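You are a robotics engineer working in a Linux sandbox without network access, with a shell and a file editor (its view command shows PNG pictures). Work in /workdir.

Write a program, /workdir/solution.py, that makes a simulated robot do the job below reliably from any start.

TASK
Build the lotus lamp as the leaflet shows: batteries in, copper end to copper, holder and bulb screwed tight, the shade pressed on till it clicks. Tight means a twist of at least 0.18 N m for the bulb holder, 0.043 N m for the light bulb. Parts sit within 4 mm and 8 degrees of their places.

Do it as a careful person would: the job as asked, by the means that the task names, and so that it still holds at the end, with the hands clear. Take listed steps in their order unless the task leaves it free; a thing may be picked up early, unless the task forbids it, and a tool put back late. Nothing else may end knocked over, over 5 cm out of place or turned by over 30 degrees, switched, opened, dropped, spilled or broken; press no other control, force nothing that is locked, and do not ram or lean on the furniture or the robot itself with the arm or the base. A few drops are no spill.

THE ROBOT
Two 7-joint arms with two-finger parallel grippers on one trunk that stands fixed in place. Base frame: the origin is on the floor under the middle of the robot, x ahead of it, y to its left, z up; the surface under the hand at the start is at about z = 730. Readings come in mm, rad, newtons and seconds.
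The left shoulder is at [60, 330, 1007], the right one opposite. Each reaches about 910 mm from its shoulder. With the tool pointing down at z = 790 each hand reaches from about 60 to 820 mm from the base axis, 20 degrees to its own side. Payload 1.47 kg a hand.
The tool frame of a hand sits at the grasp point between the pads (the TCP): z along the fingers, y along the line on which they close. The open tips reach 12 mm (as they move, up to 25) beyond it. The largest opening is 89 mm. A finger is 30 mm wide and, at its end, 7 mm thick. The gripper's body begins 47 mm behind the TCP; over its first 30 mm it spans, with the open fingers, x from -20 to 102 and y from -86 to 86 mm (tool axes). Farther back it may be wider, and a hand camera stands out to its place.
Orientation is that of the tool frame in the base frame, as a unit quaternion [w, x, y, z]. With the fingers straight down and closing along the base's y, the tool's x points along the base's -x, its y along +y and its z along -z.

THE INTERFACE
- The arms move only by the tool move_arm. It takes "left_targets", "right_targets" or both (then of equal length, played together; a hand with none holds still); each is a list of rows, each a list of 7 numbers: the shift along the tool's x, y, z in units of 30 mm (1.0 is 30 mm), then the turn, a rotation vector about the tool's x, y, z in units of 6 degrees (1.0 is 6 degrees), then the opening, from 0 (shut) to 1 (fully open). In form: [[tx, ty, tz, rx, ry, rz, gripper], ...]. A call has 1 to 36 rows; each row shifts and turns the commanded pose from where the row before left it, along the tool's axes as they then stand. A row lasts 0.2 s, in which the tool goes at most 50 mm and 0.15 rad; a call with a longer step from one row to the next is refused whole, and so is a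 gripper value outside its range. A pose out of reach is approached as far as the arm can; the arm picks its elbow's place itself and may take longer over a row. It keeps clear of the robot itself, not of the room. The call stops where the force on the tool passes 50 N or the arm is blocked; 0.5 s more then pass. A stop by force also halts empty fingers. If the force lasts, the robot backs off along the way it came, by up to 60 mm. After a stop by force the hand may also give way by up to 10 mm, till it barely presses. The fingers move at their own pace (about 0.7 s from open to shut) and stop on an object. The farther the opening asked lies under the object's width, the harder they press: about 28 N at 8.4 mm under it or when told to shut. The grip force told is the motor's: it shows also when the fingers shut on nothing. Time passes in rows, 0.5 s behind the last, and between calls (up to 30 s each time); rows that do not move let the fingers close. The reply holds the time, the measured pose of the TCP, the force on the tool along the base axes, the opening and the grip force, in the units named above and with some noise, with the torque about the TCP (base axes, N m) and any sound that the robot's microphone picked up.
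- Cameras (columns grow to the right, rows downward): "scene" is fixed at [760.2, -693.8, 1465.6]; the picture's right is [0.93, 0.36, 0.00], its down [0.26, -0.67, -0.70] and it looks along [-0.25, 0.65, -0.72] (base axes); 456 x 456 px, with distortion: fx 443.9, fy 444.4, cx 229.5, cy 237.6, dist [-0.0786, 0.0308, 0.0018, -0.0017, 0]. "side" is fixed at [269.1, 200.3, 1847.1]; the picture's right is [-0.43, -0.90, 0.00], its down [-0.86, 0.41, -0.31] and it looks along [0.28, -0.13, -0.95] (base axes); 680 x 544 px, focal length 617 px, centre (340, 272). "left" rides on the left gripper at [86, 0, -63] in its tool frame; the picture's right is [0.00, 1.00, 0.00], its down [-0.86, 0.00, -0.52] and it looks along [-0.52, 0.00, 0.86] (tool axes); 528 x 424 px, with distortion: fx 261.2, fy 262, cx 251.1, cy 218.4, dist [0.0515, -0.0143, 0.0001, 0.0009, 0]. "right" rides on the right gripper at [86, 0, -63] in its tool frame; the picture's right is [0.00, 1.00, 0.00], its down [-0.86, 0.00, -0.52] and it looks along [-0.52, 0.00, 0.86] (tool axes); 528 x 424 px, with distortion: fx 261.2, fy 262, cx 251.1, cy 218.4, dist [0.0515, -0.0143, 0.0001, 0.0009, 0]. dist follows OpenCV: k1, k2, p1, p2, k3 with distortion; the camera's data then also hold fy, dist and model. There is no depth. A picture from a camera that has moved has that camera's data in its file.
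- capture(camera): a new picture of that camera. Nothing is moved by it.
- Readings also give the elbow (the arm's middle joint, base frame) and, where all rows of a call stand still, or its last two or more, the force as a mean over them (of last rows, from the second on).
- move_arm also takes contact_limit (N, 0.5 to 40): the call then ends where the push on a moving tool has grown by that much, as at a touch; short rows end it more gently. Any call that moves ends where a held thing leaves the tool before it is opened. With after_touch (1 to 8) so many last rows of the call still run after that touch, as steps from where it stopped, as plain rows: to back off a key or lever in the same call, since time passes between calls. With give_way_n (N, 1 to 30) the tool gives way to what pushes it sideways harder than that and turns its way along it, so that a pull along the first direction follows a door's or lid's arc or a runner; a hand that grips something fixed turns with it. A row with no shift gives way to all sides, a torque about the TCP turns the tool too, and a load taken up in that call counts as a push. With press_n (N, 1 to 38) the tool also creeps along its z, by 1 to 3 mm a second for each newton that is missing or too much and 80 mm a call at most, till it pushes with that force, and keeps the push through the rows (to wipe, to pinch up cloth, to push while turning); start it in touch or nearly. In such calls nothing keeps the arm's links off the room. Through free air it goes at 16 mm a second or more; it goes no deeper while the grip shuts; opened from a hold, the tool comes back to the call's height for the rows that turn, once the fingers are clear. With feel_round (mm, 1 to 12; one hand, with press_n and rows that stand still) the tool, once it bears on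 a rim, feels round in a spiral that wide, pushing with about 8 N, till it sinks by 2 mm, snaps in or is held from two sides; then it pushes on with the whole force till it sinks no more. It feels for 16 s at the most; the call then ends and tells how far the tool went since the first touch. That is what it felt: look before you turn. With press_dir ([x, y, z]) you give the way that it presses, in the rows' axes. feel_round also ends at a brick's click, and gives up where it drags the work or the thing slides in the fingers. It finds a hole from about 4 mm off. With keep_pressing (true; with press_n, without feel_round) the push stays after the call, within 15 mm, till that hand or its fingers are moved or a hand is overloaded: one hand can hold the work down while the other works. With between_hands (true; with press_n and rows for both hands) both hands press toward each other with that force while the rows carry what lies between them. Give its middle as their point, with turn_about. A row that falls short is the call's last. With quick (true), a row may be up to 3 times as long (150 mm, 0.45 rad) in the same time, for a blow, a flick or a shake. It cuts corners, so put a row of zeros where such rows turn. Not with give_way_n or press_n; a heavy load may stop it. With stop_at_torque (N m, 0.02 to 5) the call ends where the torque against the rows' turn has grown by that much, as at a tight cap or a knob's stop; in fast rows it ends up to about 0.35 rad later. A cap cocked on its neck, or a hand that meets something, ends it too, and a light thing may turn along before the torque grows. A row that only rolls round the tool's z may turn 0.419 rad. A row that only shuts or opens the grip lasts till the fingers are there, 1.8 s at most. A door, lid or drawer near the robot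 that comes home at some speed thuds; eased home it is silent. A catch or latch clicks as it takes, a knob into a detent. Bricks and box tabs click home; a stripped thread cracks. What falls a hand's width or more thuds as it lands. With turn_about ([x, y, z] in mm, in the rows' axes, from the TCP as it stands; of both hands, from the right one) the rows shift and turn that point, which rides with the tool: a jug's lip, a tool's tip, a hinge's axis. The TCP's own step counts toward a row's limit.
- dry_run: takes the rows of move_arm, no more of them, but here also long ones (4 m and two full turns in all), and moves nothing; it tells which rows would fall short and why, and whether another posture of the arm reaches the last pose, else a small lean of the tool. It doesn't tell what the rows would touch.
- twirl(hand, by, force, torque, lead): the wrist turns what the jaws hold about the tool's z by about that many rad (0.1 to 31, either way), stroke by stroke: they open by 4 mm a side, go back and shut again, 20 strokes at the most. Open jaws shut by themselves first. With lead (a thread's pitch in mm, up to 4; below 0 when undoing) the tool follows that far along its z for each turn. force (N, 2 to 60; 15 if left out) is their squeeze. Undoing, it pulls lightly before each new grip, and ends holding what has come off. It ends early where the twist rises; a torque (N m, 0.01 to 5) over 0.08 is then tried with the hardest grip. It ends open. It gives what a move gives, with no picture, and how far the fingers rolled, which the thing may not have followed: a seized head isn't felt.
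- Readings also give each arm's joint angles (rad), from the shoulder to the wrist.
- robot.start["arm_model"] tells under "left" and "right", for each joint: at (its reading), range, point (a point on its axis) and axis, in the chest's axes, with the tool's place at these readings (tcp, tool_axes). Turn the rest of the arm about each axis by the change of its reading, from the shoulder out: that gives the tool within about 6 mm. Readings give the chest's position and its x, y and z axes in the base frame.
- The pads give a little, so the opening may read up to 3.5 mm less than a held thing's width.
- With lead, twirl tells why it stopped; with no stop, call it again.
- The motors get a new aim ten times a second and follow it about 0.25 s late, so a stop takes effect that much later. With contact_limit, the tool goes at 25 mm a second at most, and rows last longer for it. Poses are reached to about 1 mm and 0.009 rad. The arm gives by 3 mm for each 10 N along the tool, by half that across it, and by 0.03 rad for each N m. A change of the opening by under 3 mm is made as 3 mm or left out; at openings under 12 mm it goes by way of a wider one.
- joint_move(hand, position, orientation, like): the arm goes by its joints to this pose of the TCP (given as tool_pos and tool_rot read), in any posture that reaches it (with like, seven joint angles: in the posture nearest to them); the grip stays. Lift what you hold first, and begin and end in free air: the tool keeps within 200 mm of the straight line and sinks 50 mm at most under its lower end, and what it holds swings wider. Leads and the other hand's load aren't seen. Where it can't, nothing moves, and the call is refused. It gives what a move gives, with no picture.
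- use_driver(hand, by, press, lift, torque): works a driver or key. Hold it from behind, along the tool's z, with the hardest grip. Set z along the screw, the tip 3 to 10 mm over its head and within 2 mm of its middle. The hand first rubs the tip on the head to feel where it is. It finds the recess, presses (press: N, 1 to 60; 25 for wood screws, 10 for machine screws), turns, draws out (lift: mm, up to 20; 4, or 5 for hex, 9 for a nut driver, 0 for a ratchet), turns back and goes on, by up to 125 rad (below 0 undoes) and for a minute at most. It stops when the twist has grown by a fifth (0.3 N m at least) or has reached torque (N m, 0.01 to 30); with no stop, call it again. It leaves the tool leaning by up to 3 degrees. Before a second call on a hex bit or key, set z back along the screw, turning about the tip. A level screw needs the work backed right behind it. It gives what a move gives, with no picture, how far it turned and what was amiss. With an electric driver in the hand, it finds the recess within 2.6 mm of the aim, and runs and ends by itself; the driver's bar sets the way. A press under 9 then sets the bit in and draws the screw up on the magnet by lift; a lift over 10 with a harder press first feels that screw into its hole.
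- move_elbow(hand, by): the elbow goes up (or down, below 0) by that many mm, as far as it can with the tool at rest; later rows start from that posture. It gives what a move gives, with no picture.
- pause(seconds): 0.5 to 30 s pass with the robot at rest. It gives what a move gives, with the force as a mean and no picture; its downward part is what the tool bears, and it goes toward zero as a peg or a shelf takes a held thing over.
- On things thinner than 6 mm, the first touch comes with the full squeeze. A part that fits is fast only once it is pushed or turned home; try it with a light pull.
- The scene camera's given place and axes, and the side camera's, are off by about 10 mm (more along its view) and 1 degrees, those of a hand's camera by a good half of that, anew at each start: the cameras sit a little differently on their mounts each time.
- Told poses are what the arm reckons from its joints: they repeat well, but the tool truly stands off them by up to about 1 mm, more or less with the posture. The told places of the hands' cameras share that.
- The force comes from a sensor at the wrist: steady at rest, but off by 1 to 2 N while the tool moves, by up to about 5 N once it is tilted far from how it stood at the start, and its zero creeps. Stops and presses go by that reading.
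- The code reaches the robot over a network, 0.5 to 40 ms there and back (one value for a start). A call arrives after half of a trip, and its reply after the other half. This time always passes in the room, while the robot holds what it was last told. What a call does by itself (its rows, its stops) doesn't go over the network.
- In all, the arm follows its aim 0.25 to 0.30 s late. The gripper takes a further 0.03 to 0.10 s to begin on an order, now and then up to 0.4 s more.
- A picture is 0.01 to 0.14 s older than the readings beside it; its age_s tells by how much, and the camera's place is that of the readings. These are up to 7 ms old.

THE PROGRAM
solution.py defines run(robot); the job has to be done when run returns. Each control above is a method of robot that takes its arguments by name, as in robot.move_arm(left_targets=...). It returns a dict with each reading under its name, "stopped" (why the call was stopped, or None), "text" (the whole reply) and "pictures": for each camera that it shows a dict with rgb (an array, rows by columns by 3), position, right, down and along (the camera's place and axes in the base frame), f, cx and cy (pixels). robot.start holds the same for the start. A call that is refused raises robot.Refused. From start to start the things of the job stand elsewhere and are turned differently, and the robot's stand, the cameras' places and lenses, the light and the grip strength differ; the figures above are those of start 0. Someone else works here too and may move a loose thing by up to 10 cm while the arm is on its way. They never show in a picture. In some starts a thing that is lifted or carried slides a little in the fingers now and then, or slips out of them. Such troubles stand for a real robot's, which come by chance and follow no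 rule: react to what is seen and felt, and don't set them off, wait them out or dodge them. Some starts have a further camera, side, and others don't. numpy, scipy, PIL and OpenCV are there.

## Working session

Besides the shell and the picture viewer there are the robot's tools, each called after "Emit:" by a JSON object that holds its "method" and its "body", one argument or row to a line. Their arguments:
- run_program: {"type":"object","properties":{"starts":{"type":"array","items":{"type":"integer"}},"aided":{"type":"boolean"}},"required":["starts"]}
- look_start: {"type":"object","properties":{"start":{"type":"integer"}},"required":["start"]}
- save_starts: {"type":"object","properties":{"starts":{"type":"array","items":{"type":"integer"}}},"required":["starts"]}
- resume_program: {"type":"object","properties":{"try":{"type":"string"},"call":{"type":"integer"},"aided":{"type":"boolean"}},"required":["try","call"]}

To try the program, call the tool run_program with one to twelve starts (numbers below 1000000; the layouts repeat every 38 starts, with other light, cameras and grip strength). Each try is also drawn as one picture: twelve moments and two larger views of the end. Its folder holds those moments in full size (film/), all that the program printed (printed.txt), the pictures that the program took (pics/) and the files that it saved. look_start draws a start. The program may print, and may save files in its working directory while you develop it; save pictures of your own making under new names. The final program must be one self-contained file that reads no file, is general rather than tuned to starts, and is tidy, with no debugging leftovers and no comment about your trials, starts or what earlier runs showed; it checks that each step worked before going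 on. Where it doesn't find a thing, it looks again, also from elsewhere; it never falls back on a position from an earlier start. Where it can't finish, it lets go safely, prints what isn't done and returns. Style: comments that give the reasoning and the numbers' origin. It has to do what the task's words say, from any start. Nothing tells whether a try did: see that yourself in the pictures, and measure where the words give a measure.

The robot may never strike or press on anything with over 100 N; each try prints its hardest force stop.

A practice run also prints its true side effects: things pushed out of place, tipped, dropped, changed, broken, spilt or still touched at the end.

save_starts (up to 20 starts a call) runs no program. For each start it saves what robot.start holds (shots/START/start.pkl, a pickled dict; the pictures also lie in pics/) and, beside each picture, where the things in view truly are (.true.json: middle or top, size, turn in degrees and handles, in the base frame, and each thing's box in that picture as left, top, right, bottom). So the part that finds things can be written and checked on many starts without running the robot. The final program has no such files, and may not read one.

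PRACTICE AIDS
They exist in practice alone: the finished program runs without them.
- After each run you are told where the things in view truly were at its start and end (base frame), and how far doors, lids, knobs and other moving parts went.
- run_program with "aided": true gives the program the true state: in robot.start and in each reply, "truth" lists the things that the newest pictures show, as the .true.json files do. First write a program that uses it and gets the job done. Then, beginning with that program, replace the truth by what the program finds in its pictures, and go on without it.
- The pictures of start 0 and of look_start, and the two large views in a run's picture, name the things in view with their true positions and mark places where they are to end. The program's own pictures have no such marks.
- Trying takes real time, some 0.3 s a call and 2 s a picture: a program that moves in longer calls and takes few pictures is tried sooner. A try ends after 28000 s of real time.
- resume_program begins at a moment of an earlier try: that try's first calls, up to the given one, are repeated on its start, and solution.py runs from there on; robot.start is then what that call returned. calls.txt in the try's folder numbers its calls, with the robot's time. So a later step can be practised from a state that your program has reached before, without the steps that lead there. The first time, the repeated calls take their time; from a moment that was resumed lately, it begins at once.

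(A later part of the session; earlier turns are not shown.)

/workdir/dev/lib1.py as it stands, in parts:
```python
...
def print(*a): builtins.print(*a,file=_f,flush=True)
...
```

```bash
cd /workdir && cat src/h_plan.py src/f_map.py
```

```text
# ---------------------------------------------------------------- planning

def box_distance(hand, boxes, points):
    """How far the points keep from the boxes of a hand at this pose, 40 at most; below 0 if one is inside."""
    local = (points - hand[:3, 3]) @ hand[:3, :3]
    local = local[((local > boxes[:, 0].min(0) - 40) & (local < boxes[:, 1].max(0) + 40)).all(1), None]
    return np.maximum(boxes[:, 0] - local, local - boxes[:, 1]).max(2).min(initial=40)


class Room:
    """What an arm has to keep clear of: the ground, and points on everything that stands on it."""

    def __init__(self, ground, clouds):
        self.ground, self.points = ground, np.vstack(clouds)
        tall = self.points[:, 2] > TABLE + 100
        self.tall, self.low = self.points[tall][::3], self.points[~tall][::7]

    def headroom(self, hand, boxes):
        points = carry(hand, np.vstack([corners(box) for box in boxes]))
        return (points[:, 2] - self.ground(points)).min()

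    def wrist_room(self, arm, hand):
        """How far the wrist of a leaning hand keeps from the ground and the parts on it."""
        body = arm.wrist_body(hand)
        parts = np.linalg.norm(self.low[:, None] - body, axis=2).min() if body[:, 2].min() < TABLE + 180 else np.inf
        return min(parts, body[:, 2].min() - BOARD) - 40

    def clearance(self, arm, hand, boxes):
        forearm = np.linalg.norm(self.tall[:, None] - arm.forearm(hand), axis=2).min(initial=100) - 60
        return min(box_distance(hand, boxes, self.points), forearm, self.wrist_room(arm, hand))

    def routes(self, arm, goal, boxes, laden):
        """Ways for the hand to get to the goal, the clearest and shortest first. A load is best carried low."""
        start, routes = arm.command, [[goal]]
        way = (goal - start)[:3, 3]
        if laden and way[2] > 60:
            routes += [[shifted(goal, -way * [short, short, 1]), goal] for short in (0, 0.3, 0.6)]
        for height in (860, 940, 1010, 1070, 1120):
            if height > min(start[2, 3], goal[2, 3]):
                up, over = arm.raised(start, height), arm.raised(goal, height)
                heading = arm.heading(start[:3, 3] + goal[:3, 3] - arm.shoulder)
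                near = pose([*(arm.shoulder + 400 * level(heading))[:2], height], tool(heading))
                routes += [[up, goal], [over, goal], [up, over, goal], [up, near, over, goal]]
                if height == 1070 and self.clearance(arm, goal, boxes) < 20:      # a tight place is entered sideways
                    besides = [goal @ pose([0, side, 0]) for side in (100, -100)]
                    routes += [[up, arm.raised(beside, height), beside, goal] for beside in besides]

        def cost(route):
            total = 0
            for hand in arm.path(route, 30):
                space = min(self.clearance(arm, hand, boxes), self.headroom(hand, boxes))
                total += 1 + max(0, 35 - space) ** 2 / 25 + 200 * (space < 3) + min(arm.strain(hand) / 5, 30)
                total += laden * max(0, hand[2, 3] - start[2, 3]) / 40
            return total

        return sorted(routes, key=cost)

    def viewpoints(self, arm, point, distance, screen, along):
        """Two poses from which the camera sees the point past the screen's points, about 50 degrees apart; or None.

        They look as nearly along the given line as the arm can, if need be from a little farther off.
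        """
        sight = turn([0, 8 - CAMERA_TILT, 0]) @ UP      # 8 degrees off the camera's axis, away from the fingers
        boxes, options = gripper_boxes(FULL_GAP), []
        for aside, lean, sides, back in itertools.product(range(-105, 106, 35), range(-25, 56, 20),
                                                          ((-25, 25), (-42, 2), (-2, 42)), (0, 40, 90)):
            yaw = arm.heading(point) + aside
            rots = [turn(level(yaw) * side) @ tool(yaw, lean) for side in sides]
            slant = np.degrees(np.arccos(min(abs(along @ rot @ sight) for rot in rots)))
            hands = [pose(point - rot @ (CAMERA + (distance + back) * sight), rot) for rot in rots]
            options.append((slant + abs(aside) / 8 + back / 3, hands))
        for _, hands in sorted(options, key=lambda option: option[0]):
            if all(arm.strain(hand) < 6 and self.clearance(arm, hand, boxes) > 20 and self.headroom(hand, boxes) > 20
                   and (np.linalg.norm(np.cross(screen - point, hand[:3, :3] @ sight), axis=1) > 22).all()
                   for hand in hands):
                return hands
        return None

    def grasps(self, arm, thing, fall=0, missed=()):
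        """Ways to take the thing, best first, each as (cost, pose of the hand, width gripped).

        fall is the cost of a grasp with which the hand cannot follow the part down the stem;
        missed are the orientations of grasps that have failed on this thing.
        """
        kind, found = thing.kind, []
        for cost, rot, lean, frame in self.approaches(arm, thing, fall, missed):
            # The costs found below only add, so later approaches cannot beat what is there.
            while found and found[0][0] <= cost:
                yield found.pop(0)
            options = [option for grip in kind.grips for beside in (0, -5, 5, -10, 10, -13, 13)
                       for option in self.settle(arm, Thing(kind, frame), rot, lean, grip, beside)]
            found += [(cost + more, hand, width) for more, hand, width in sorted(options, key=lambda o: o[0])[:2]]
            found.sort(key=lambda option: option[0])
        yield from found

    @staticmethod
    def approaches(arm, thing, fall, missed):
        """Tool orientations whose pads lie nearly along the thing's axis, with a cost for each, cheapest first."""
        kind, found = thing.kind, []
        # The stem passes behind the hand from a lean of -40 degrees on, and in front of the camera from 60 on.
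        leans = [(lean, abs(lean) / 3 + fall) for lean in range(-30, 51, 10)] + [(-40, 12), (-45, 14), (60, 16)]
        if kind.rolls or kind is STEM:
            leans += [(lean, 6 + abs(lean - 90) / 3) for lean in range(75, 121, 15)]
        if kind is BATTERY:     # leaning along it lets the hand pass the stem
            leans = [(90 + lean, abs(lean - 42) / 3) for lean in range(24, 61, 6)]
        # A leaf is taken across its blades or, less surely, with a corner of each finger in their hollow.
        sides = [side + by for side in range(0, 360, 90) for by in (0, 7, -7)] if kind is LEAF else range(0, 360, 10)
        frames = [thing.frame]
        if kind in (BATTERY, SLEEVE, SPACER):       # either end may point to the camera's side
            frames.append(kind.reversed(thing.frame))
        for frame, side, (lean, cost), twist in itertools.product(frames, sides, leans, (0, 6, -6, 12, -12)):
            rot = frame[:3, :3] @ turn(level(side) * twist) @ tool(side, lean)
            slant = np.degrees(np.arccos(np.clip(-rot[2, 2], -1, 1)))
            if slant < 66 and (twist == 0 or lean < 55):
                hand = pose(carry(frame, UP * kind.grips[0][1]) - 22 * rot[:, 2], rot)
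                cost += arm.strain(hand) + abs(twist) + slant / 8 + abs(arm.roll(hand)) / 40
                cost += 25 * along_blades(thing, rot) + 40 * sum(np.trace(rot.T @ old) > 2.8 for old in missed)
                found.append((cost, rot, lean, frame))
        return sorted((entry for entry in found if np.isfinite(entry[0])), key=lambda entry: entry[0])[:400]

    def settle(self, arm, thing, rot, lean, grip, beside):
        """Sinks the fingers over the thing as deep as they can go; gives that grasp, if it holds."""
        width, low, high = grip
        low = 6 if along_blades(thing, rot) else low        # the height of the blades' roots
        shut, narrow, spread = (gripper_boxes(width + more) for more in (1, 4, 9))
        tip, axis, cloud = fingertip(width), thing.frame[:3, 2], thing.cloud
        line = carry(thing.frame, np.arange(low, high)[:, None] * UP)
        hand = pose(line.mean(0) - rot @ [beside, 0, tip - 12], rot)
        # A part that seems sunk into its board shows that the board is lower than thought.
        sunk = np.clip(self.ground(cloud).min() - cloud[:, 2].min(), 0, 1.5)
        # The fingers' ends keep above the ground on all their way in, also where that crosses a board's edge.
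        ends = [(x, side * (width / 2 + out), tip) for x in np.linspace(-15.5, 15.5, 7)
                for side in (1, -1) for out in (0.5, 9)]
        backs = np.arange(0, 30, 0.2)
        way = carry(hand, np.array(ends)) - backs[:, None, None] * rot[:, 2]
        back = backs[(way[..., 2] - self.ground(way)).min(1) < 1.3 - sunk].max(initial=0)
        if lean < 70:
            tips = carry(inverse(thing.frame) @ hand, np.vstack([corners(shut[0]), corners(shut[3])]))
            back = max(back, (low - tips[:, 2].min()) / -(rot[:, 2] @ axis))
        for more in (0, 1.5, 3, 4.5):
            raised = hand @ pose([0, 0, -back - more])
            x, _, z = carry(inverse(raised), line).T
            held = np.flatnonzero((abs(x) < 14) & (z < tip - (2.5 if abs(lean - 90) < 20 else 0.5)))
            if len(held) < 3:
                return
            own = min(box_distance(raised, boxes, cloud) for boxes in (shut, narrow))
            space = min(self.clearance(arm, raised @ pose([0, 0, -up]), spread) for up in (0, 25))
            if own > -1.6 and space > -3 and self.headroom(raised, spread[6:]) > 8:
                cost = 2.5 * max(0, 8 - len(held)) + abs(x[held].mean()) / 4 + abs(held.mean() - len(line) / 2) / 4
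                yield cost + max(0, 8 - space) ** 2 / 2 + 8 * max(0, -own), raised, width
                return


def along_blades(thing, rot):
    return thing.kind is LEAF and abs(rot[:, 1] @ thing.frame[:3, 0]) > 0.5


def upright_in(hand, thing):
    """The thing's frame; of a part with two like ends, the one with which the hand points up by 11 degrees at most."""
    if thing.kind in (SLEEVE, SPACER) and thing.frame[:3, 2] @ (0.2 * hand[:3, 0] - hand[:3, 2]) < 0:
        return thing.kind.reversed(thing.frame)
    return thing.frame

# ---------------------------------------------------------------- finding the parts

CELL = 2.0


def likeness(tones, colour):
    """How near the tones are to a colour, 0 to 1. Shading shifts brightness, and glare pales strong colours."""
    spread = [0.12 if colour == WHITE else 0.4, 0.06 + 0.3 * abs(colour[1]), 0.06 + 0.3 * abs(colour[2])]
    off = (tones - np.float32(colour)) / np.float32(spread)
    if colour == WHITE:
        off[..., 0] = np.minimum(off[..., 0], 0)
    if colour == BLACK:
        off[..., 0] = np.maximum(off[..., 0], 0)
    return np.exp(-0.5 * (off ** 2).sum(-1))


def disc(radius):
    size = 2 * round(radius / CELL) + 1
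    return cv2.getStructuringElement(cv2.MORPH_ELLIPSE, (size, size))


def patches(mask):
    """Outlines of the patches in a mask, largest first, without thin strands."""
    mask = cv2.morphologyEx(np.uint8(mask), cv2.MORPH_OPEN, disc(6))
    outlines = cv2.findContours(mask, cv2.RETR_EXTERNAL, cv2.CHAIN_APPROX_SIMPLE)[0]
    if not outlines:
        raise Trouble("the table and its boards are not to be seen")
    return sorted(outlines, key=cv2.contourArea, reverse=True)


def spacer_likeness(frame, views):
    """How clearly a darker hole and, where lit, no tint of wood show: from 0.15 up for a spacer, else 0 or less."""
    marks, weights = [], []
    for view in views:
        facing = frame[:3, 2] @ unit(view.eye - frame[:3, 3])
        face = frame if facing > 0 else SPACER.reversed(frame)
        hole, ring, body = (view.sample(view.tones, carry(face, points)[None])[0] for points in (
            circle(1.5, SPACER.height, 2), circle(6.7, SPACER.height, 2), SPACER.cloud * [0.85, 0.85, 1]))
        tint = np.median(body[body[:, 0] >= np.percentile(body[:, 0], 70), 2])
        marks.append(min(np.percentile(ring[:, 0], 25) - np.median(hole[:, 0]), WOOD[2] - tint))
        weights.append(facing ** 2 + 0.01)
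    return np.average(marks, weights=weights) if views else 0.0


def best_fit(kind, guess, views, enough):
    """The best fit of a part near the guess, however it is tipped, and its agreement with the pictures."""
    shape, rot = kind.shape, guess[:3, :3]
    upright = turn(swing(rot[:, 2], UP)) @ rot
    starts = [rot, upright] + [upright @ turn(UP * kind.period * k / 3) for k in (1, 2) if 0 < kind.period < 90]
    starts += [turn(level(way) * tip) @ upright for tip in ((35, 90, 115, 65) if kind.rolls else (16,))
               for way in range(0, 360, 30 if tip >= 90 else 60)]
    centre, bottom = carry(guess, shape.middle), carry(guess, kind.cloud)[:, 2].min()
    best, score = guess, 0.0

    def attempt(frame):
        nonlocal best, score
        frame = fit(shape, frame, views, np.clip(kind.radius / 2, 5, 8))
        # A part sunk into the table would hide its ill-fitting end, so sinking counts against it.
        agreed = agreement(shape, frame, views) - 0.08 * max(0, TABLE - 3 - carry(frame, kind.cloud)[:, 2].min())
        if kind is SPACER:      # its few edges also fit on many other things
            agreed += np.clip(spacer_likeness(frame, views) - 0.15, -0.3, 0)
        if agreed > score:
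            best, score = frame, agreed

    for count, start in enumerate(starts):
        if count < 2 or score < enough:
            frame = pose(centre, start) @ pose(-shape.middle)
            attempt(shifted(frame, UP * (bottom - carry(frame, kind.cloud)[:, 2].min())))
    # A part that leans on a board's edge lies between those starts, so the best of them is rocked and pushed about.
    for _ in range(3):
        frame, before = best, score
        if kind.rolls:
            attempt(kind.reversed(frame))
        for way in range(0, 360, 60):
            if score < enough:
                attempt(frame @ pose(shape.middle, turn(level(way) * 22)) @ pose(-shape.middle))
                attempt(shifted(frame, level(way) * 9))
        if score < before + 0.03:
            break
    if kind is BATTERY:     # colour tells its ends apart more surely than edges do
        ends = carry(best, np.array([[UP * z * end for z in range(13, 21)] for end in (1, -1)]))
        warmth = sum(view.sample(view.tones, ends)[..., 2].sum(1) for view in views)
        best = best if warmth[0] > warmth[1] else kind.reversed(best)
    return best, score


class Map:
    """The table from above: the median of the pictures, laid on a plane half way up the low parts.

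    Tall things (the stem, the hands) fall on different cells in each picture and drop out.
    """

    def __init__(self, views, leaflet):
        self.views = views
        x, y = np.meshgrid(np.arange(180, 960, CELL), np.arange(-640, 820, CELL), indexing="ij")
        self.grid = np.dstack([x, y, np.full(x.shape, TABLE + 15)])
        layers = np.array([view.sample(view.tones, self.grid) for view in views])
        seen = np.array([view.shows(self.grid) & (unit(view.eye - self.grid)[..., 2] > 0.65) for view in views])
        covered = seen.any(0)

        # The grey table is the bright ground with the least colour; it is each picture's white balance.
        rough = self.median(layers, seen)
        bright = covered & (rough[..., 0] > np.median(rough[covered, 0]) - 0.15)
        tint = np.linalg.norm(rough[..., 1:], axis=2)
        grey = bright & (tint < np.percentile(tint[bright], 40))
        for layer, cells in zip(layers, seen):
            layer -= np.median(layer[cells & grey] if (cells & grey).sum() > 200 else rough[grey], axis=0)
        self.tones = self.median(layers, seen)

        self.bare, wood = (likeness(self.tones, colour) > 0.5 for colour in (GREY, WOOD))
        self.table = cv2.fillConvexPoly(np.zeros(x.shape, np.uint8), cv2.convexHull(patches(self.bare)[0]), 1) > 0
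        self.boards = np.any([self.board(patch) for patch in patches(wood & self.table)[:2]], axis=0)
        # White parts are hardly brighter than the table, so its uneven lighting is taken out.
        ground = np.float32((self.bare | wood) & self.table)
        light = cv2.GaussianBlur(ground * (self.tones[..., 0] - np.float32(WOOD[0]) * wood), (0, 0), 12)
        self.tones[..., 0] -= light / (cv2.GaussianBlur(ground, (0, 0), 12) + 0.02)

        # The leaflet's drawings look like parts, so the ground at and behind it is not searched.
        behind = np.zeros(covered.shape, np.uint8)
        behind[self.cells(leaflet)] = 1
        behind = cv2.dilate(np.maximum.accumulate(behind, axis=0), disc(60)) > 0
        self.free = (cv2.dilate(np.uint8(self.table), disc(10)) > 0) & ~behind & (x < 880)

    @staticmethod
    def median(layers, seen):
        ranked = np.sort(np.where(seen[..., None], layers, np.float32(9)), axis=0)
        count = seen.sum(0)[None, ..., None]
        low, high = (np.take_along_axis(ranked, np.maximum(k, 0), 0)[0] for k in ((count - 1) // 2, count // 2))
        return np.where(count[0] > 0, (low + high) / 2, np.float32(-0.5))

    def board(self, patch):
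        """The cells of the board that shows as this patch, and 2 mm round it. Its sides are fitted one by one."""
        ends = self.grid[0, 0, :2] + CELL * cv2.boxPoints(cv2.minAreaRect(patch))[:, ::-1]
        ends = np.c_[ends, np.full(4, BOARD)]
        inside = True
        for side in zip(ends, np.roll(ends, 1, axis=0)):
            views = [view for view in self.views if unit(view.eye - np.mean(side, axis=0))[2] > 0.65]
            frame = fit(Lines(np.array([side]), 5.0), pose(), views, 14, (20, 20, 0.01, 0.01, 0.01, 5))
            a, b = carry(frame, np.array(side))
            inward = unit(np.cross(UP, b - a))
            inside &= (self.grid - a) @ inward * np.sign((ends.mean(0) - a) @ inward) > -2
        return inside

    def cells(self, points):
        index = np.round((points[..., :2] - self.grid[0, 0, :2]) / CELL).astype(int)
        return tuple(np.moveaxis(np.clip(index, 0, np.array(self.grid.shape[:2]) - 1), -1, 0))

    def ground(self, points):
        return np.where(self.boards[self.cells(points)], BOARD, TABLE)

    def footprint(self, points, margin=0):
        mask = np.zeros(self.free.shape, np.uint8)
        mask[self.cells(points)] = 1
        return cv2.dilate(cv2.morphologyEx(mask, cv2.MORPH_CLOSE, disc(4)), disc(margin)) > 0

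    def matches(self, kind):
        """For each cell, how well the part's colours match there, and the best way for it to lie."""
        ways = [turn(UP * yaw) for yaw in np.arange(0, kind.period or 1, 10)]
        if kind.rolls:
            ways += [turn(level(way) * 90) for way in range(0, 360, 15 if kind.height > 20 else 60)]
        colours = [likeness(self.tones, colour) * self.free for colour, _, _ in kind.paints]
        half = int(np.linalg.norm(kind.cloud - kind.shape.middle, axis=1).max() / CELL) + 7
        scores = []
        for way in ways:
            cells = np.round((kind.cloud - kind.shape.middle) @ way.T / CELL).astype(int)[:, :2] + half
            score = 0
            for colour, (_, low, high) in zip(colours, kind.paints):
                inside = np.zeros((2 * half + 1,) * 2, np.uint8)
                inside[tuple(cells[(kind.cloud[:, 2] >= low) & (kind.cloud[:, 2] <= high)].T)] = 1
                inside = cv2.morphologyEx(inside, cv2.MORPH_CLOSE, disc(2))
                halo = np.float32(cv2.dilate(inside, disc(10)) - cv2.dilate(inside, disc(2)))
                score += cv2.filter2D(colour, -1, np.float32(inside / inside.sum() - halo / halo.sum()))
            scores.append(score / len(colours))
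        best = np.max(scores, axis=0)
        if kind in (SMALL, SPACER):     # white hardly shows on the table, but the hub's dark hole does
            brightness = self.tones[..., 0].copy()
            ring = cv2.circle(np.zeros((7, 7), np.uint8), (3, 3), 3, 1)
            best = np.maximum(best, 0) / 2 + np.clip(cv2.erode(brightness, ring) - brightness, 0, 0.5)
        return best, np.array(ways)[np.argmax(scores, axis=0)]

    def find(self, kind, count, refuted=()):
        """The likeliest parts of the kind. Colour proposes places; the edges in the pictures decide.

        refuted are places where a close look has not borne one out. The ground under a part is not searched again.
        """
        score, ways = self.matches(kind)
        score *= self.free
        found, inland = [], self.distances(~self.table)
        for _ in range(count + 6):
            cell = np.unravel_index(np.argmax(score), score.shape)
            place, colour = self.grid[cell], float(score[cell])
            if colour < 0.08 or sum(merit > colour + 0.7 for merit, _ in found) >= count:
                break
            score[np.linalg.norm(self.grid - place, axis=2) < 18] = 0
            guess = shifted(pose(rot=ways[cell]) @ pose(-kind.shape.middle), place)
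            guess[2, 3] += self.ground(place) - carry(guess, kind.cloud)[:, 2].min()
            views = sorted((view for view in self.views if view.shows(place)),
                           key=lambda view: np.linalg.norm(view.eye - place))
            frame, agreed = best_fit(kind, guess, views[:5], 0.72)
            thing = Thing(kind, frame)
            lies = abs(thing.cloud[:, 2].min() - TABLE - 3) < 10 and inland[self.cells(thing.centre)] > 6
            if lies and agreed > 0.2 and np.linalg.norm((thing.centre - place)[:2]) < 18:
                doubts = sum(np.linalg.norm(spot - thing.centre) < 12 for spot in refuted)
                found.append((agreed + colour - 0.4 * doubts, thing))
                thing.why = (round(colour, 2), round(float(agreed), 2))  # DBG
        things = []
        for _, thing in sorted(found, key=lambda entry: -entry[0]):
            if len(things) < count and self.free[self.cells(thing.centre)]:
                things.append(thing)
                self.free &= ~self.footprint(thing.cloud, 3)
        return things

    def distances(self, mask):
        """For each cell, how far it is to the nearest cell of the mask."""
        return CELL * cv2.distanceTransform(np.uint8(~mask), cv2.DIST_L2, cv2.DIST_MASK_PRECISE)


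def leaflet_marks(marks):
    """Of the marks in the room, those in a dense patch above the parts' height."""
    marks = marks[(marks[:, 2] > TABLE + 60) & (marks[:, 2] < TABLE + 300)]
    places = np.unique(np.round(marks / 10), axis=0) * 10
    return places[(np.linalg.norm(places[:, None] - places, axis=2) < 45).sum(1) > 5]
```

```bash
cd /workdir && ls runs | grep ^053 && for r in runs/053_*261* runs/053_*266*; do echo == $r; grep -n -B6 -A6 -E "50 N|force on the tool|passed" $r/log.txt | cut -c1-220 | head -60; done; cat src/dbg.py
```

```text
053_start248
053_start251
053_start258
053_start260
053_start261
053_start262
053_start263
053_start264
053_start265
053_start266
053_start267
053_start268
== runs/053_start261
41-    lamp 0.85 [487.62 107.78 730.  ] 61.3 [1.25 0.61]
42-    in hand 0.84 [ 0.42 -0.03  0.13] [-0.08  0.86  0.03] 14.0
43-    ACCEPTED
44-    lamp 0.84 [487.19 107.5  730.  ] 61.5 [-0.43 -0.27]
45-    slid False 0.4836498869015592 [-1.3 -2.9 -0.5]
46-    lowered 1.1 [-1.2  1.   4.6] roll -22
47:    HEARD stops so far: 1, the hardest at 50 N | stopped in row 1 (left hand): the force on the tool passed its limit at 50 N (the readings are from after the stop); the commanded pose is now the measured one [-0.4  1
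48-    wound up left [ 92. -73. -98. 139. -48.  45. -97.]
49-    lamp 0.85 [486.49 106.96 730.  ] 61.2 [-0.7  -0.55]
50-    SEAT battery 0.85 [ 0.22  0.18 -0.62] [-0.04  0.    1.  ]
51-== the second battery at 174 s, call 99, real 396
52-    lamp 0.81 [486.62 107.24 730.  ] 61.1 [0.13 0.28]
53-    copper -1 {1: np.float32(1.1298981), -1: np.float32(0.053955954)}
--
297-    lamp 0.67 [486.72 104.35 730.  ] 61.4 [ 0.01 -0.19]
298-    down to 220.6 beside [-0.61  0.23]
299-    SEAT bulb holder 0.74 [0.05 0.48 0.38] [-0.7   0.95  0.02]
300-    skew [ 0.77 -0.91 -1.35]
301-== tightening the bulb holder at 1010 s, call 622, real 2671
302-    lamp 0.64 [486.77 104.66 730.  ] 61.4 [0.07 0.12]
303:    twirl [486.1 104.1 979.9] stops so far: 1, the hardest at 50 N | fingers rolled: 16.197 | strokes: 7
304:    twirl [486.6 104.3 979.3] stops so far: 1, the hardest at 50 N | fingers rolled: 8.988 | strokes: 6 | stopped: the twist at the wrist rose to the torque asked for
305-    SEAT bulb holder 0.75 [0.29 0.47 0.35] [-0.04  0.83 -0.  ]
306-== the light bulb at 236 mm at 1130 s, call 631, real 3328
307-    inspect 0.79 [520.52  -4.81 741.03] [ 1.   -0.    0.04] [-0.4  -0.05  1.17]
308-    cost 9.5
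309-    grasp right [526.37 -12.4  762.09] [ 0.04  0.34 -0.94] -34 in part [-20.78  -7.56  28.5 ] [ 0.94  0.34 -0.  ]
310-    last look 0.81 [-0.2  -0.51 -0.06]
--
315-    lamp 0.68 [486.76 104.33 730.  ] 61.1 [ 0.06 -0.21]
316-    down to 241.4 beside [-0.57 -0.03]
317-    SEAT light bulb 0.69 [ 0.06  0.23 -0.41] [ 0.49 -0.92 -0.03]
318-    skew [ 0.78 -0.26 -0.48]
319-== tightening the light bulb at 1172 s, call 659, real 3411
320-    lamp 0.66 [486.66 104.41 730.  ] 61.2 [-0.05 -0.12]
321:    twirl [ 486.2  104.4 1014.6] stops so far: 1, the hardest at 50 N | fingers rolled: 9.634 | strokes: 5
322:    twirl [ 486.5  104.8 1013.1] stops so far: 1, the hardest at 50 N | fingers rolled: 2.478 | strokes: 4 | stopped: the twist at the wrist rose to the torque asked for
323-    SEAT light bulb 0.68 [0.3  0.2  0.15] [-0.08  0.12  0.  ]
324-== the shade at 236 mm at 1245 s, call 668, real 3705
325-    inspect 0.91 [ 649.88 -192.21  757.94] [ 0.98 -0.13 -0.13] [-1.18  0.21  1.17]
326-    cost 7.7
327-    grasp right [ 649.51 -191.24  769.45] [-0.14 -0.06 -0.99] -21 in part [-10.7    3.89  29.5 ] [ 0.94 -0.34 -0.  ]
328-    last look 0.85 [-0.14 -0.37  0.17]
--
341-    press 1051.6 [-0.5  1.   4.1] 
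342-    press 1051.5 [-0.6  0.3  6.7] 
343-    press 1051.3 [-1.1  0.3  9.4] 
344-    press 1051.2 [-1.1  0.5 12.1] 
345-    press 1051.0 [-1.   0.3 13.4] 
346-    press 1050.8 [-0.6  0.1 15.5] 
347:    HEARD heard: snap | stops so far: 1, the hardest at 50 N [-2.4 -1.5 16.9] [ 487.7  105.6 1049.8]
348-    press 1049.8 [-2.4 -1.5 16.9] heard: snap
349:    HEARD stops so far: 1, the hardest at 50 N | stopped in row 3 (right hand): the held thing left the tool; the commanded pose is now the measured one [-0.3  0.4  2.4] [ 488.   104.1 1051.9]
350-    SEAT shade 0.92 [1.   0.2  0.44] [-0.44 -0.91 -0.02]
351-end 1310 s, call 719, real 3894
== runs/053_start266
41-    lamp 0.81 [439.24  75.51 730.  ] 52.0 [0.69 0.27]
42-    in hand 0.8 [ 1.41 -0.02  0.49] [ 0.53  0.94 -0.32] 13.6
43-    ACCEPTED
44-    lamp 0.82 [439.1   76.13 730.  ] 52.0 [-0.15  0.62]
45-    slid True 0.5604989641010321 [-0.1 -1.2 -0.2]
46-    lowered 1.0 [-1.1 -0.1  4.3] roll -17
47:    HEARD stops so far: 1, the hardest at 50 N | stopped in row 1 (left hand): the force on the tool passed its limit at 50 N (the readings are from after the stop); the commanded pose is now the measured one [0.1 1. 
48-    lamp 0.79 [438.29  75.38 730.  ] 51.5 [-0.81 -0.76]
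49-    SEAT battery 0.84 [ 0.68  0.8  -0.54] [ 0. -0.  1.]
50-== the second battery at 169 s, call 99, real 377
51-    lamp 0.79 [438.49  75.33 730.  ] 51.4 [ 0.2  -0.05]
52-    copper -1 {1: np.float32(1.0639985), -1: np.float32(0.008047422)}
53-    inspect 0.85 [ 395.12 -182.25  742.24] [0.98 0.2  0.01] [-1.38  0.14 -0.87]
--
287-    lamp 0.63 [438.57  75.81 729.99] 51.4 [ 0.21 -0.36]
288-    down to 219.0 beside [ 0.14 -1.3 ]
289-    SEAT bulb holder 0.68 [-0.35  0.18 -0.08] [-0.54  0.8  -0.03]
290-    skew [ 0.89 -2.92 -2.3 ]
291-== tightening the bulb holder at 896 s, call 609, real 1964
292-    lamp 0.64 [438.43  76.42 729.99] 51.3 [0.07 0.25]
293:    twirl [438.7  75.6 979.9] stops so far: 1, the hardest at 50 N | fingers rolled: 16.197 | strokes: 7
294:    twirl [439.1  75.3 978.3] stops so far: 1, the hardest at 50 N | fingers rolled: 9.198 | strokes: 6 | stopped: the twist at the wrist rose to the torque asked for
295-    SEAT bulb holder 0.71 [-0.24 -0.6   0.18] [-0.42  0.82 -0.02]
296-== the light bulb at 236 mm at 1014 s, call 618, real 2631
297-    inspect 0.85 [ 457.4  -306.01  746.28] [ 0.97 -0.24  0.04] [-1.12  0.14 -0.74]
298-    cost 6.9
299-    grasp right [ 463.38 -307.42  762.07] [ 0.04 -0.01 -1.  ] -17 in part [-13.44   7.76  28.5 ] [ 0.87 -0.5  -0.  ]
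300-    last look 0.85 [-0.05 -0.22  0.02]
--
305-    lamp 0.68 [438.46  74.9  729.99] 50.4 [ 0.1  -1.27]
306-    down to 241.0 beside [ 0.54 -1.07]
307-    SEAT light bulb 0.7 [-0.37 -0.61 -1.45] [ 0.63 -0.92 -0.02]
308-    skew [ 1.15 -3.38 -1.79]
309-== tightening the light bulb at 1050 s, call 646, real 2696
310-    lamp 0.64 [438.37  76.06 729.99] 50.6 [ 0.01 -0.11]
311:    twirl [ 438.7   75.3 1014.1] stops so far: 1, the hardest at 50 N | fingers rolled: 9.634 | strokes: 5
312:    twirl [ 439.    74.5 1013.2] stops so far: 1, the hardest at 50 N | fingers rolled: 2.234 | strokes: 3 | stopped: the twist at the wrist rose to the torque asked for
313-    SEAT light bulb 0.58 [-0.93 -0.84 -1.34] [ 0.15 -0.19  0.01]
314-== the shade at 236 mm at 1114 s, call 655, real 2931
315-    inspect 0.84 [ 341.36 -368.43  751.69] [-0.57 -0.8  -0.17] [-5.85 -7.49 -3.14]
316-    cost 15.6
317-    grasp right [ 344.82 -371.25  765.3 ] [-0.16  0.31 -0.94] -116 in part [14.18  0.   29.5 ] [-1.  0. -0.]
318-    last look 0.9 [-0.78 -0.06 -0.32]
--
335-    press 1051.0 [-1.1 -1.1 14.6] 
336-    press 1050.9 [-1.3 -1.4 16.3] 
337-    press 1050.8 [-0.9 -0.6 19.2] 
338-    press 1050.5 [-1.5 -0.9 22.4] 
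339-    press 1050.3 [-1.7 -0.4 25.1] 
340-    press 1050.1 [-1.7 -1.  28. ] 
341:    HEARD heard: snap | stops so far: 1, the hardest at 50 N [-2.9 -1.8 26. ] [ 439.8   75.9 1046.4]
342-    press 1046.4 [-2.9 -1.8 26. ] heard: snap
343:    HEARD stops so far: 1, the hardest at 50 N | stopped in row 3 (right hand): the held thing left the tool; the commanded pose is now the measured one [0.2 0.6 0.3] [ 437.6   76.1 1052.2]
344-    SEAT shade 0.88 [ 0.15 -0.53 -0.35] [ 0.09 -1.08  0.09]
345-      stage right [ 94.  30. -68.  75.  27.  93. -17.] [ 64.  13. -48.  85.  19.  90. -12.] [ 515.  -91. 1090.]
346-end 1193 s, call 712, real 3142


import builtins, pickle, time, traceback, os
MAX_TROUBLES = 14
def enough():
    _now['k'] += 1
    return _now['k'] >= MAX_TROUBLES
_log = open('log.txt', 'a')
np.set_printoptions(precision=2, suppress=True, linewidth=200)
def say(*a): builtins.print(*a, file=_log, flush=True)
_now = {'clock': 0, 'n': 0, 't0': time.time(), 'crops': [], 'k': 0}
def clock(): return '%.0f s, call %d, real %.0f' % (_now['clock'], _now['n'], time.time() - _now['t0'])
def where(): return [f'{f.name}:{f.lineno}' for f in traceback.extract_tb(__import__('sys').exc_info()[2])][1:]
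_read = Arm.read
def read(self, reply):
    _read(self, reply); _now['clock'] = reply.get('clock', 0)
    self.text = ' | '.join(l for l in reply.get('text', '').split('\n') if not any(k in l for k in ('tool_', 'elbow', 'joint', 'chest', 'finger_', 'wrist_', 'clock', 'mean force')))
    if 'heard' in reply.get('text', '') or 'leant' in reply.get('text', '') or (self.stopped and not any(k in self.stopped for k in ('as much as was asked','it sank','torque asked'))): say('    HEARD', self.text, self.force, self.pose[:3, 3])
Arm.read = read
_shots = []
def look(self):
    pic = self.robot.capture(camera=self.side)["pictures"][self.side]
    view = View(pic, self); view.number = len(_shots)
    _shots.append(dict(side=self.side, pose=self.pose, gap=self.gap, mount=self.mount, pic={k: (cv2.imencode('.png', np.asarray(v, np.uint8))[1] if k == 'rgb' else v) for k, v in pic.items()}))
    return view
Arm.look = look
_fits = []
def draw(shape, frame, views, label):
    _fits.append((label, frame, [(v.number, v.eye) for v in views]))
    for v in views:
        pts = carry(frame, shape.edges(carry(inverse(frame), v.eye))[0])
        if not len(pts): continue
        uv = v.project(pts); lo, hi = np.clip(uv.min(0), 0, 528), np.clip(uv.max(0), 0, 528); c = (lo + hi) / 2; h = (hi - lo).max() * .6 + 6; S = 100 / h
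        M = np.array([[S, 0, 100 - S * c[0]], [0, S, 100 - S * c[1]]]); im = cv2.warpAffine(v.rgb[..., ::-1].copy(), M, (200, 200), flags=cv2.INTER_CUBIC)
        im = (255 * (im / 255.) ** .8).astype(np.uint8)
        for q in uv[v.shows(pts)]: cv2.circle(im, tuple(int(a * 8) for a in M @ [*q, 1]), 3, (0, 0, 255), -1, cv2.LINE_AA, 3)
        cv2.putText(im, '%d %s' % (v.number, label), (2, 12), cv2.FONT_HERSHEY_SIMPLEX, .42, (0, 255, 255), 1)
        _now['crops'].append(im)
def dump():
    pickle.dump(dict(shots=_shots, fits=_fits, crops=[cv2.imencode('.jpg', c)[1] for c in _now['crops']]), open('dbg.pkl', 'wb'))
class _Counted:
    def __init__(s, r): s._r = r
    def __getattr__(s, k):
        f = getattr(s._r, k)
        if k in ('start', 'Refused'): return f
        def g(**kw):
            r = f(**kw)
            _now['n'] += 1
            return r
        return g
_run = run
def run(robot):
    try: _run(_Counted(robot))
    finally: say('end', clock()); dump()
_states = []
def _kinds(): return {k.name: k for k in globals().values() if isinstance(k, Kind)}
def snap(job, label, left=None):
    T = lambda t: (t.kind.name, t.frame.copy())
    if job.map is None: return
    _states.append(dict(label=label, call=_now['n'], left=left, lamp=job.lamp.frame.copy(), parts=[T(p) for p in job.lamp.parts[2:]], loose=[T(t) for t in job.loose],
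        leaflet=job.leaflet, boards=np.packbits(job.map.boards), table=np.packbits(job.map.table), worker=job.worker and job.worker.side, placed=job.placed and T(job.placed), missed=list(job.missed), refuted=list(job.refuted), skew=job.skew,
        held=job.held and (job.held[0].side, T(job.held[1])), origin=job.origin and T(job.origin),
        arms=[{k: getattr(a, k) for k in ('mount', 'pose', 'command', 'adrift', 'opening', 'gap', 'joints', 'squeeze', 'force', 'elbow', 'heard')} for a in job.arms]))
def restore(job, s):
    K = _kinds(); T = lambda t: Thing(K[t[0]], np.array(t[1]))
    job.lamp = Lamp(np.array(s['lamp']))
    for n, f in s['parts']: job.lamp.add(K[n], np.array(f))
    job.loose, job.leaflet, job.skew = [T(t) for t in s['loose']], s['leaflet'], s['skew']
    m = job.map = Map.__new__(Map)
    x, y = np.meshgrid(np.arange(180, 960, CELL), np.arange(-640, 820, CELL), indexing="ij"); m.grid = np.dstack([x, y, np.full(x.shape, TABLE + 15)])
    m.boards, m.table = (np.unpackbits(s[k])[:x.size].reshape(x.shape) > 0 for k in ('boards', 'table')); m.free = m.table.copy()
    A = {a.side: a for a in job.arms}
    for a, d in zip(job.arms, s['arms']): a.__dict__.update(d)
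    job.placed = T(s['placed']) if isinstance(s.get('placed'), tuple) else None; job.missed, job.refuted = list(s.get('missed', [])), list(s.get('refuted', []))
    job.worker = A.get(s['worker']); job.held = s['held'] and (A[s['held'][0]], T(s['held'][1])); job.origin = s['origin'] and T(s['origin'])
def dump():
    pickle.dump(dict(shots=_shots, fits=_fits, states=_states, crops=[cv2.imencode('.jpg', c)[1] for c in _now['crops']]), open('dbg.pkl', 'wb'))
def resume(job, steps):
    if '_RESUME' not in globals(): return steps, False
    import base64, zlib
    s = pickle.loads(zlib.decompress(base64.b64decode(_RESUME))); restore(job, s); _now['n'] = s['call']
    return steps[len(steps) - s['left']:], True
```

```bash
cd /workdir && ls runs/053_start261 && for r in runs/053_start261 runs/053_start266; do echo == $r; sed -n 70,95p $r/calls.txt | cut -c1-260; sed -n 47p $r/log.txt; done; cat src/g_lamp.py | head -60
```

```text
calls.txt
dbg.pkl
film
film.png
log.txt
pics
printed.txt
solution.py
== runs/053_start261
70 130.1 s move_arm
71 130.1 s capture
72 131.2 s move_arm
73 132.7 s move_arm
74 134.1 s move_arm
75 135.2 s move_arm
76 136.4 s move_arm
77 138.1 s dry_run
78 144.5 s move_arm
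79 144.5 s capture
80 145.5 s dry_run
81 147.3 s move_arm
82 148.6 s move_arm
83 148.6 s capture
84 150.2 s move_arm
85 152.1 s move_arm
86 154.5 s move_arm
87 156.5 s move_arm
88 158.4 s move_arm
89 159.4 s move_arm
90 160.1 s move_arm
91 162.7 s move_arm
92 164.7 s move_arm
93 167.6 s joint_move
94 168.3 s dry_run
95 171.0 s move_arm
    HEARD stops so far: 1, the hardest at 50 N | stopped in row 1 (left hand): the force on the tool passed its limit at 50 N (the readings are from after the stop); the commanded pose is now the measured one [-0.4  1.4  1.9] [461.1 129.9 776.9]
== runs/053_start266
70 119.1 s capture
71 121.3 s dry_run
72 126.2 s move_arm
73 126.2 s capture
74 127.2 s move_arm
75 128.7 s move_arm
76 130.1 s move_arm
77 131.2 s move_arm
78 132.3 s move_arm
79 134.2 s dry_run
80 141.3 s move_arm
81 141.3 s capture
82 142.6 s dry_run
83 144.5 s move_arm
84 145.8 s move_arm
85 145.9 s capture
86 147.4 s move_arm
87 149.4 s move_arm
88 152.2 s move_arm
89 154.2 s move_arm
90 156.1 s move_arm
91 157.0 s move_arm
92 157.8 s move_arm
93 160.3 s move_arm
94 161.6 s dry_run
95 165.3 s move_arm
    HEARD stops so far: 1, the hardest at 50 N | stopped in row 1 (left hand): the force on the tool passed its limit at 50 N (the readings are from after the stop); the commanded pose is now the measured one [0.1 1.  2.5] [418.  100.9 775.8]

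# ---------------------------------------------------------------- the lamp

SURE = 0.56     # the lamp's agreement is above this where it stands, and near 0.2 elsewhere


class Lamp:
    """The foot and its stem, with the parts put on so far. It is fitted to pictures like one shape."""

    middle = np.zeros(3)

    def __init__(self, frame):
        self.frame, self.parts = frame, []      # the parts' frames count from the foot's
        self.body, self.girth = np.zeros((0, 3)), np.zeros(320)
        self.add(FOOT, pose())
        self.add(STEM, pose())

    def add(self, kind, frame):
        self.parts.append(Thing(kind, frame))
        self.body = np.vstack([self.body, self.parts[-1].cloud])
        if kind is not BATTERY:
            radius, height = kind.shape.profile.T
            self.girth = np.maximum(self.girth, np.interp(np.arange(320) - frame[2, 3], height, radius, 0, 0))

    def count(self, kind):
        return sum(part.kind is kind for part in self.parts)

    @property
    def cloud(self):
        return carry(self.frame, self.body)

    @property
    def top(self):
        return self.body[:, 2].max()

    def edges(self, eye):
        """As for a shape, without the edges inside another part or behind one."""
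        found = [(part.frame, *part.kind.shape.edges(carry(inverse(part.frame), eye))) for part in self.parts]
        points = np.vstack([carry(frame, points) for frame, points, _ in found])
        normals = np.vstack([normals @ frame[:3, :3].T for frame, _, normals in found])
        sight = points[:, None] + unit(eye - points)[:, None] * np.array([[2, 6, 12, 20]]).T
        girth = self.girth[np.clip(np.round(sight[..., 2]).astype(int), 0, len(self.girth) - 1)]
        seen = (np.hypot(sight[..., 0], sight[..., 1]) > girth - 1).all(1)

        # A depth map with cells of 0.014 rad, in which the body's points leave few holes.
        rays = (np.vstack([self.body, points]) - eye) @ turn(swing(UP, unit(UP * 120 - eye)))
        depth = np.linalg.norm(rays, axis=1)
        cell = np.round((rays[:, :2] / depth[:, None] + 1) / 0.014) @ [150, 1]
        nearest = np.full(150 * 150, np.inf)
        np.minimum.at(nearest, cell.astype(int), depth)
        seen &= (depth < nearest[cell.astype(int)] + 30)[len(self.body):]
        return points[seen], normals[seen]

    def match(self, guess, views, reach=3.0, slack=(30, 30, 0.03, 0.03, 0.03, 5)):
        frame = fit(self, guess, views, reach, slack)
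        return agreement(self, frame, views), frame

    def locate(self, views, least=0.0):
        """Corrects the frame from the pictures, if it is off by more than least, and tells by how much."""
        score, frame = self.match(self.frame, views)
```

```bash
cd /workdir && grep -h -o "the hardest at [0-9]* N" runs/04*/log.txt runs/05*/log.txt | sort | uniq -c; grep -n "CRADLE\|^FOOT\|^STEM\|^BATTERY" -A1 src/e_parts.py | cut -c1-200 | head -30; grep -h "lowered" runs/053*/log.txt runs/051*/log.txt runs/050*/log.txt 2>/dev/null | awk '{print $2, $NF}' | sort -k2 -n | tr '\n' ';'; cp solution.py tmp/dbg_053.py
cat > tmp/exp1.py <<'EOF'
import numpy as np
from scipy.spatial.transform import Rotation
def run(robot):
    s = robot.start
    w,x,y,z = s['left_tool_rot']; R = Rotation.from_quat([x,y,z,w]).as_matrix()
    print(s['left_tool_pos'], s['left_wrist_force'], s['left_finger_gap'], R.round(2))
    def go(by, gap, n=3):
        t = (R.T @ np.array(by, float) / 30).tolist()
        r = robot.move_arm(left_targets=[t + [0,0,0,gap/88.8]] + [[0]*6+[gap/88.8]]*(n-1))
        print(by, gap, r['left_tool_pos'], r['left_wrist_force'], r['left_wrist_torque'], r['left_finger_gap'], r['left_finger_force'], r['stopped'])
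        return r
    go([0,0,0], 0)
    robot.capture(camera='left')
    go([0,0,0], 18.5)
    robot.capture(camera='left')
    go([0,0,0], 18.5)
    go([0,0,0], 22)
    robot.capture(camera='left')
    go([0,0,0], 25)
EOF
cp tmp/exp1.py solution.py
```

```text
     14 the hardest at 50 N
      6 the hardest at 65 N
55:STEM_TOP = 228.0
56:FOOT_PROFILE = [(59.7, 0), (59.7, 12.5), (58.9, 14)]
57:CRADLE = 25.0           # a battery lies this far beside the stem, along the foot's x, with its axis 21 high
58:FOOT = Kind("lamp foot", turned(FOOT_PROFILE, [0, 2], fold=2, blocks=[
59:    [(25.8, CRADLE - 10.2, 14), (29.8, CRADLE + 10.2, 26.5)],       # contact plate
60:    [(15.5, CRADLE + 7.5, 14), (25.8, CRADLE + 10.2, 22)],          # the fins beside it
61:    [(15.5, CRADLE - 10.2, 14), (25.8, CRADLE - 7.5, 22)]]), [(MOSS, 0, 99)])
62:STEM = Kind("stem", turned([(4, 14), (4, STEM_TOP)], [1]), grips=[(8, 207, 226), (8, 218, 227)])
63:BATTERY = Kind("battery", turned([(6.8, -25), (6.8, 23.2)], [0, 1], (6.8, 9.2)),
64-               [(BLUE, -99, 9), (COPPER, 10, 99)], [(13.6, -9, 9)], rolls=True)
-0.1 -22;-0.2 -22;0.3 -22;0.8 -22;1.1 -22;1.4 -22;1.4 -22;0.0 -20;0.1 -20;1.1 -20;-0.1 -19;-0.2 -19;-0.5 -19;0.2 -19;0.3 -19;0.3 -19;0.4 -19;0.4 -19;0.5 -19;0.5 -19;0.5 -19;0.7 -19;0.8 -19;1.2 -19;1.3 -19;1.5 -19;2.5 -19;-0.1 -18;1.4 -18;2.2 -18;-0.0 -17;0.4 -17;1.0 -17;1.3 -17;1.9 -17;-0.1 -16;-0.1 -16;-0.1 -16;0.2 -16;0.2 -16;0.3 -16;0.4 -16;0.5 -16;0.7 -16;0.7 -16;-0.2 -15;1.0 -15;0.3 -9;0.4 17;
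```

Emit:
{"method": "resume_program", "body": {
  "try": "053_start261",
  "call": 89
}}

```text
start 261: the program ran to its end; ended at 165 s after 8 calls; force stops 1, the hardest at 50 N; side effects: lotus foot is still touched; picture: runs/054_start261/film.png
truly, at the start (base frame, mm): lamp foot middle [556.0, 61.0, 844.0], turned 138.0 degrees; battery middle [490.0, -119.0, 743.0], turned -90.0 degrees; battery middle [490.0, -184.0, 743.0], turned -90.0 degrees; foot cover middle [628.0, -413.0, 756.0], turned 167.0 degrees; stem sleeve middle [496.0, -309.0, 744.0], turned 6.0 degrees; leaf pair middle [770.0, -174.0, 741.0], turned -53.0 degrees; stem sleeve middle [427.0, -307.0, 738.0], turned 127.0 degrees; leaf pair middle [638.0, -297.0, 743.0], turned -2.0 degrees; stem sleeve middle [574.0, -188.0, 744.0], turned -79.0 degrees; calyx middle [545.0, 302.0, 743.0], turned -90.0 degrees; large petal tier middle [670.0, 494.0, 752.0], turned 53.0 degrees; spacer middle [617.0, 295.0, 740.0], turned -30.0 degrees; medium petal tier middle [775.0, 186.0, 753.0], turned 151.0 degrees; spacer middle [604.0, 177.0, 740.0], turned 162.0 degrees; small petal tier middle [501.0, 402.0, 758.0], turned 82.0 degrees; stamen crown middle [462.0, 261.0, 741.0], turned 2.0 degrees
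truly, at the end (base frame, mm): lamp foot middle [487.0, 106.0, 844.0], turned 151.0 degrees; battery middle [465.0, 119.0, 751.0], turned 151.0 degrees; battery middle [490.0, -183.0, 743.0], turned -90.0 degrees; foot cover middle [628.0, -413.0, 756.0], turned 167.0 degrees; stem sleeve middle [496.0, -309.0, 744.0], turned 6.0 degrees; leaf pair middle [770.0, -174.0, 741.0], turned -53.0 degrees; stem sleeve middle [427.0, -307.0, 738.0], turned 127.0 degrees; leaf pair middle [638.0, -297.0, 743.0], turned -2.0 degrees; stem sleeve middle [574.0, -187.0, 744.0], turned -79.0 degrees; calyx middle [545.0, 302.0, 743.0], turned -90.0 degrees; large petal tier middle [670.0, 494.0, 752.0], turned 53.0 degrees; spacer middle [617.0, 295.0, 740.0], turned -30.0 degrees; medium petal tier middle [775.0, 186.0, 753.0], turned 151.0 degrees; spacer middle [604.0, 177.0, 740.0], turned 162.0 degrees; small petal tier middle [501.0, 402.0, 758.0], turned 82.0 degrees; stamen crown middle [462.0, 261.0, 741.0], turned 2.0 degrees
[459.8, 128.9, 775.3] [-0.5, 0.5, 2.8] 14.0 [[-0.58 -0.82 -0.  ]
 [-0.62  0.44 -0.65]
 [ 0.53 -0.38 -0.76]]
[0, 0, 0] 0 [459.8, 128.9, 775.3] [-0.5, 0.6, 2.8] [-0.02, 0.07, -0.03] 14.0 27.7 None
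[0, 0, 0] 18.5 [461.1, 129.7, 776.8] [-0.6, 2.0, 2.1] [-0.01, 0.06, -0.03] 18.8 1.0 stopped in row 1 (left hand): the force on the tool passed its limit at 50 N (the readings are from after the stop); the commanded pose is now the measured one
[0, 0, 0] 18.5 [461.0, 129.3, 776.8] [0.2, 1.7, 1.1] [-0.04, 0.03, -0.02] 18.8 0.1 None
[0, 0, 0] 22 [461.1, 129.2, 777.2] [0.8, -0.4, 1.8] [-0.05, 0.03, -0.04] 21.2 0.0 None
[0, 0, 0] 25 [460.9, 129.6, 777.3] [-0.3, 0.3, 3.7] [0.01, 0.04, -0.02] 25.2 0.0 None
```

```bash
cd /workdir && cat > tmp/exp2.py <<'EOF'
import numpy as np
from scipy.spatial.transform import Rotation
def run(robot):
    s = robot.start
    w,x,y,z = s['left_tool_rot']; R = Rotation.from_quat([x,y,z,w]).as_matrix()
    print(s['left_tool_pos'], s['left_wrist_force'], s['left_finger_gap'])
    def go(by, gap, n=3):
        t = (R.T @ np.array(by, float) / 30).tolist()
        r = robot.move_arm(left_targets=[t + [0,0,0,gap/88.8]] + [[0]*6+[gap/88.8]]*(n-1))
        print(by, gap, r['left_tool_pos'], r['left_wrist_force'], r['left_wrist_torque'], r['left_finger_gap'], r['left_finger_force'], r['stopped'])
        return r
    go([0,0,0.7], 0)
    go([0,0,0.7], 0)
    go([0,0,0.6], 0)
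    go([0,0,0], 18.5)
    go([0,0,0], 18.5)
    go([0,0,18], 18.5)
EOF
cp tmp/exp2.py solution.py; grep -l "hardest at 65" runs/0*/log.txt; grep -h -m1 -B3 "hardest at 65" runs/0*/log.txt | cut -c1-250
```

```text
runs/040_start220/log.txt
      dry: 24 right hand would fall short: row 18, 19, 20, 21 (row 18: joint 5, 6, 7 at its end (1 is at the shoulder); short by 27.0 mm and 0.0 rad; another posture of the arm reaches the last pose)
      dry: 18 right hand would fall short: row 16, 17 (row 16: joint 6 at its end (1 is at the shoulder); short by 4.0 mm and 0.122 rad; another posture of the arm reaches the last pose)
    NO ROUTE right [ 473.15   44.87 1054.39] [-29.11 100.21  80.62 147.71 -28.02 -73.22 -89.38]
    HEARD stops so far: 1, the hardest at 65 N | stopped (right hand): the force on the tool passed its limit at 65 N (the readings are from after the stop); the commanded pose is now the measured one [-1.7  1.   5.8] [398.6 138.4 939.6]
```

Emit:
{"method": "resume_program", "body": {
  "try": "053_start261",
  "call": 89
}}

```text
start 261: the program ran to its end; ended at 167 s after 6 calls; force stops 0; side effects: none; picture: runs/055_start261/film.png
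truly, at the start (base frame, mm): lamp foot middle [556.0, 61.0, 844.0], turned 138.0 degrees; battery middle [490.0, -119.0, 743.0], turned -90.0 degrees; battery middle [490.0, -184.0, 743.0], turned -90.0 degrees; foot cover middle [628.0, -413.0, 756.0], turned 167.0 degrees; stem sleeve middle [496.0, -309.0, 744.0], turned 6.0 degrees; leaf pair middle [770.0, -174.0, 741.0], turned -53.0 degrees; stem sleeve middle [427.0, -307.0, 738.0], turned 127.0 degrees; leaf pair middle [638.0, -297.0, 743.0], turned -2.0 degrees; stem sleeve middle [574.0, -188.0, 744.0], turned -79.0 degrees; calyx middle [545.0, 302.0, 743.0], turned -90.0 degrees; large petal tier middle [670.0, 494.0, 752.0], turned 53.0 degrees; spacer middle [617.0, 295.0, 740.0], turned -30.0 degrees; medium petal tier middle [775.0, 186.0, 753.0], turned 151.0 degrees; spacer middle [604.0, 177.0, 740.0], turned 162.0 degrees; small petal tier middle [501.0, 402.0, 758.0], turned 82.0 degrees; stamen crown middle [462.0, 261.0, 741.0], turned 2.0 degrees
truly, at the end (base frame, mm): lamp foot middle [487.0, 106.0, 844.0], turned 151.0 degrees; battery middle [465.0, 119.0, 751.0], turned 151.0 degrees; battery middle [490.0, -183.0, 743.0], turned -90.0 degrees; foot cover middle [628.0, -413.0, 756.0], turned 167.0 degrees; stem sleeve middle [496.0, -309.0, 744.0], turned 6.0 degrees; leaf pair middle [770.0, -174.0, 741.0], turned -53.0 degrees; stem sleeve middle [427.0, -307.0, 738.0], turned 127.0 degrees; leaf pair middle [638.0, -297.0, 743.0], turned -2.0 degrees; stem sleeve middle [574.0, -187.0, 744.0], turned -79.0 degrees; calyx middle [545.0, 302.0, 743.0], turned -90.0 degrees; large petal tier middle [670.0, 494.0, 752.0], turned 53.0 degrees; spacer middle [617.0, 295.0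, 740.0], turned -30.0 degrees; medium petal tier middle [775.0, 186.0, 753.0], turned 151.0 degrees; spacer middle [604.0, 177.0, 740.0], turned 162.0 degrees; small petal tier middle [501.0, 402.0, 758.0], turned 82.0 degrees; bulb holder middle [446.0, -250.0, 752.0], turned -19.0 degrees
[459.8, 128.9, 775.3] [-0.5, 0.5, 2.8] 14.0
[0, 0, 0.7] 0 [459.8, 128.9, 775.5] [0.2, 0.1, 0.8] [-0.02, 0.04, -0.03] 14.0 27.8 None
[0, 0, 0.7] 0 [460.0, 128.9, 776.4] [0.2, 0.3, -0.1] [0.0, 0.03, -0.02] 14.0 27.6 None
[0, 0, 0.6] 0 [460.0, 128.9, 776.4] [0.1, 0.2, -0.1] [-0.01, 0.03, -0.02] 14.0 27.7 None
[0, 0, 0] 18.5 [460.1, 128.9, 776.7] [0.6, 0.2, 1.2] [-0.03, 0.02, -0.01] 18.4 0.1 None
[0, 0, 0] 18.5 [460.1, 129.0, 776.7] [0.6, 0.3, 1.3] [-0.04, 0.01, -0.01] 18.4 0.1 None
[0, 0, 18] 18.5 [459.4, 129.2, 794.8] [0.3, 0.7, -0.1] [-0.07, 0.04, -0.04] 18.8 0.0 None
```

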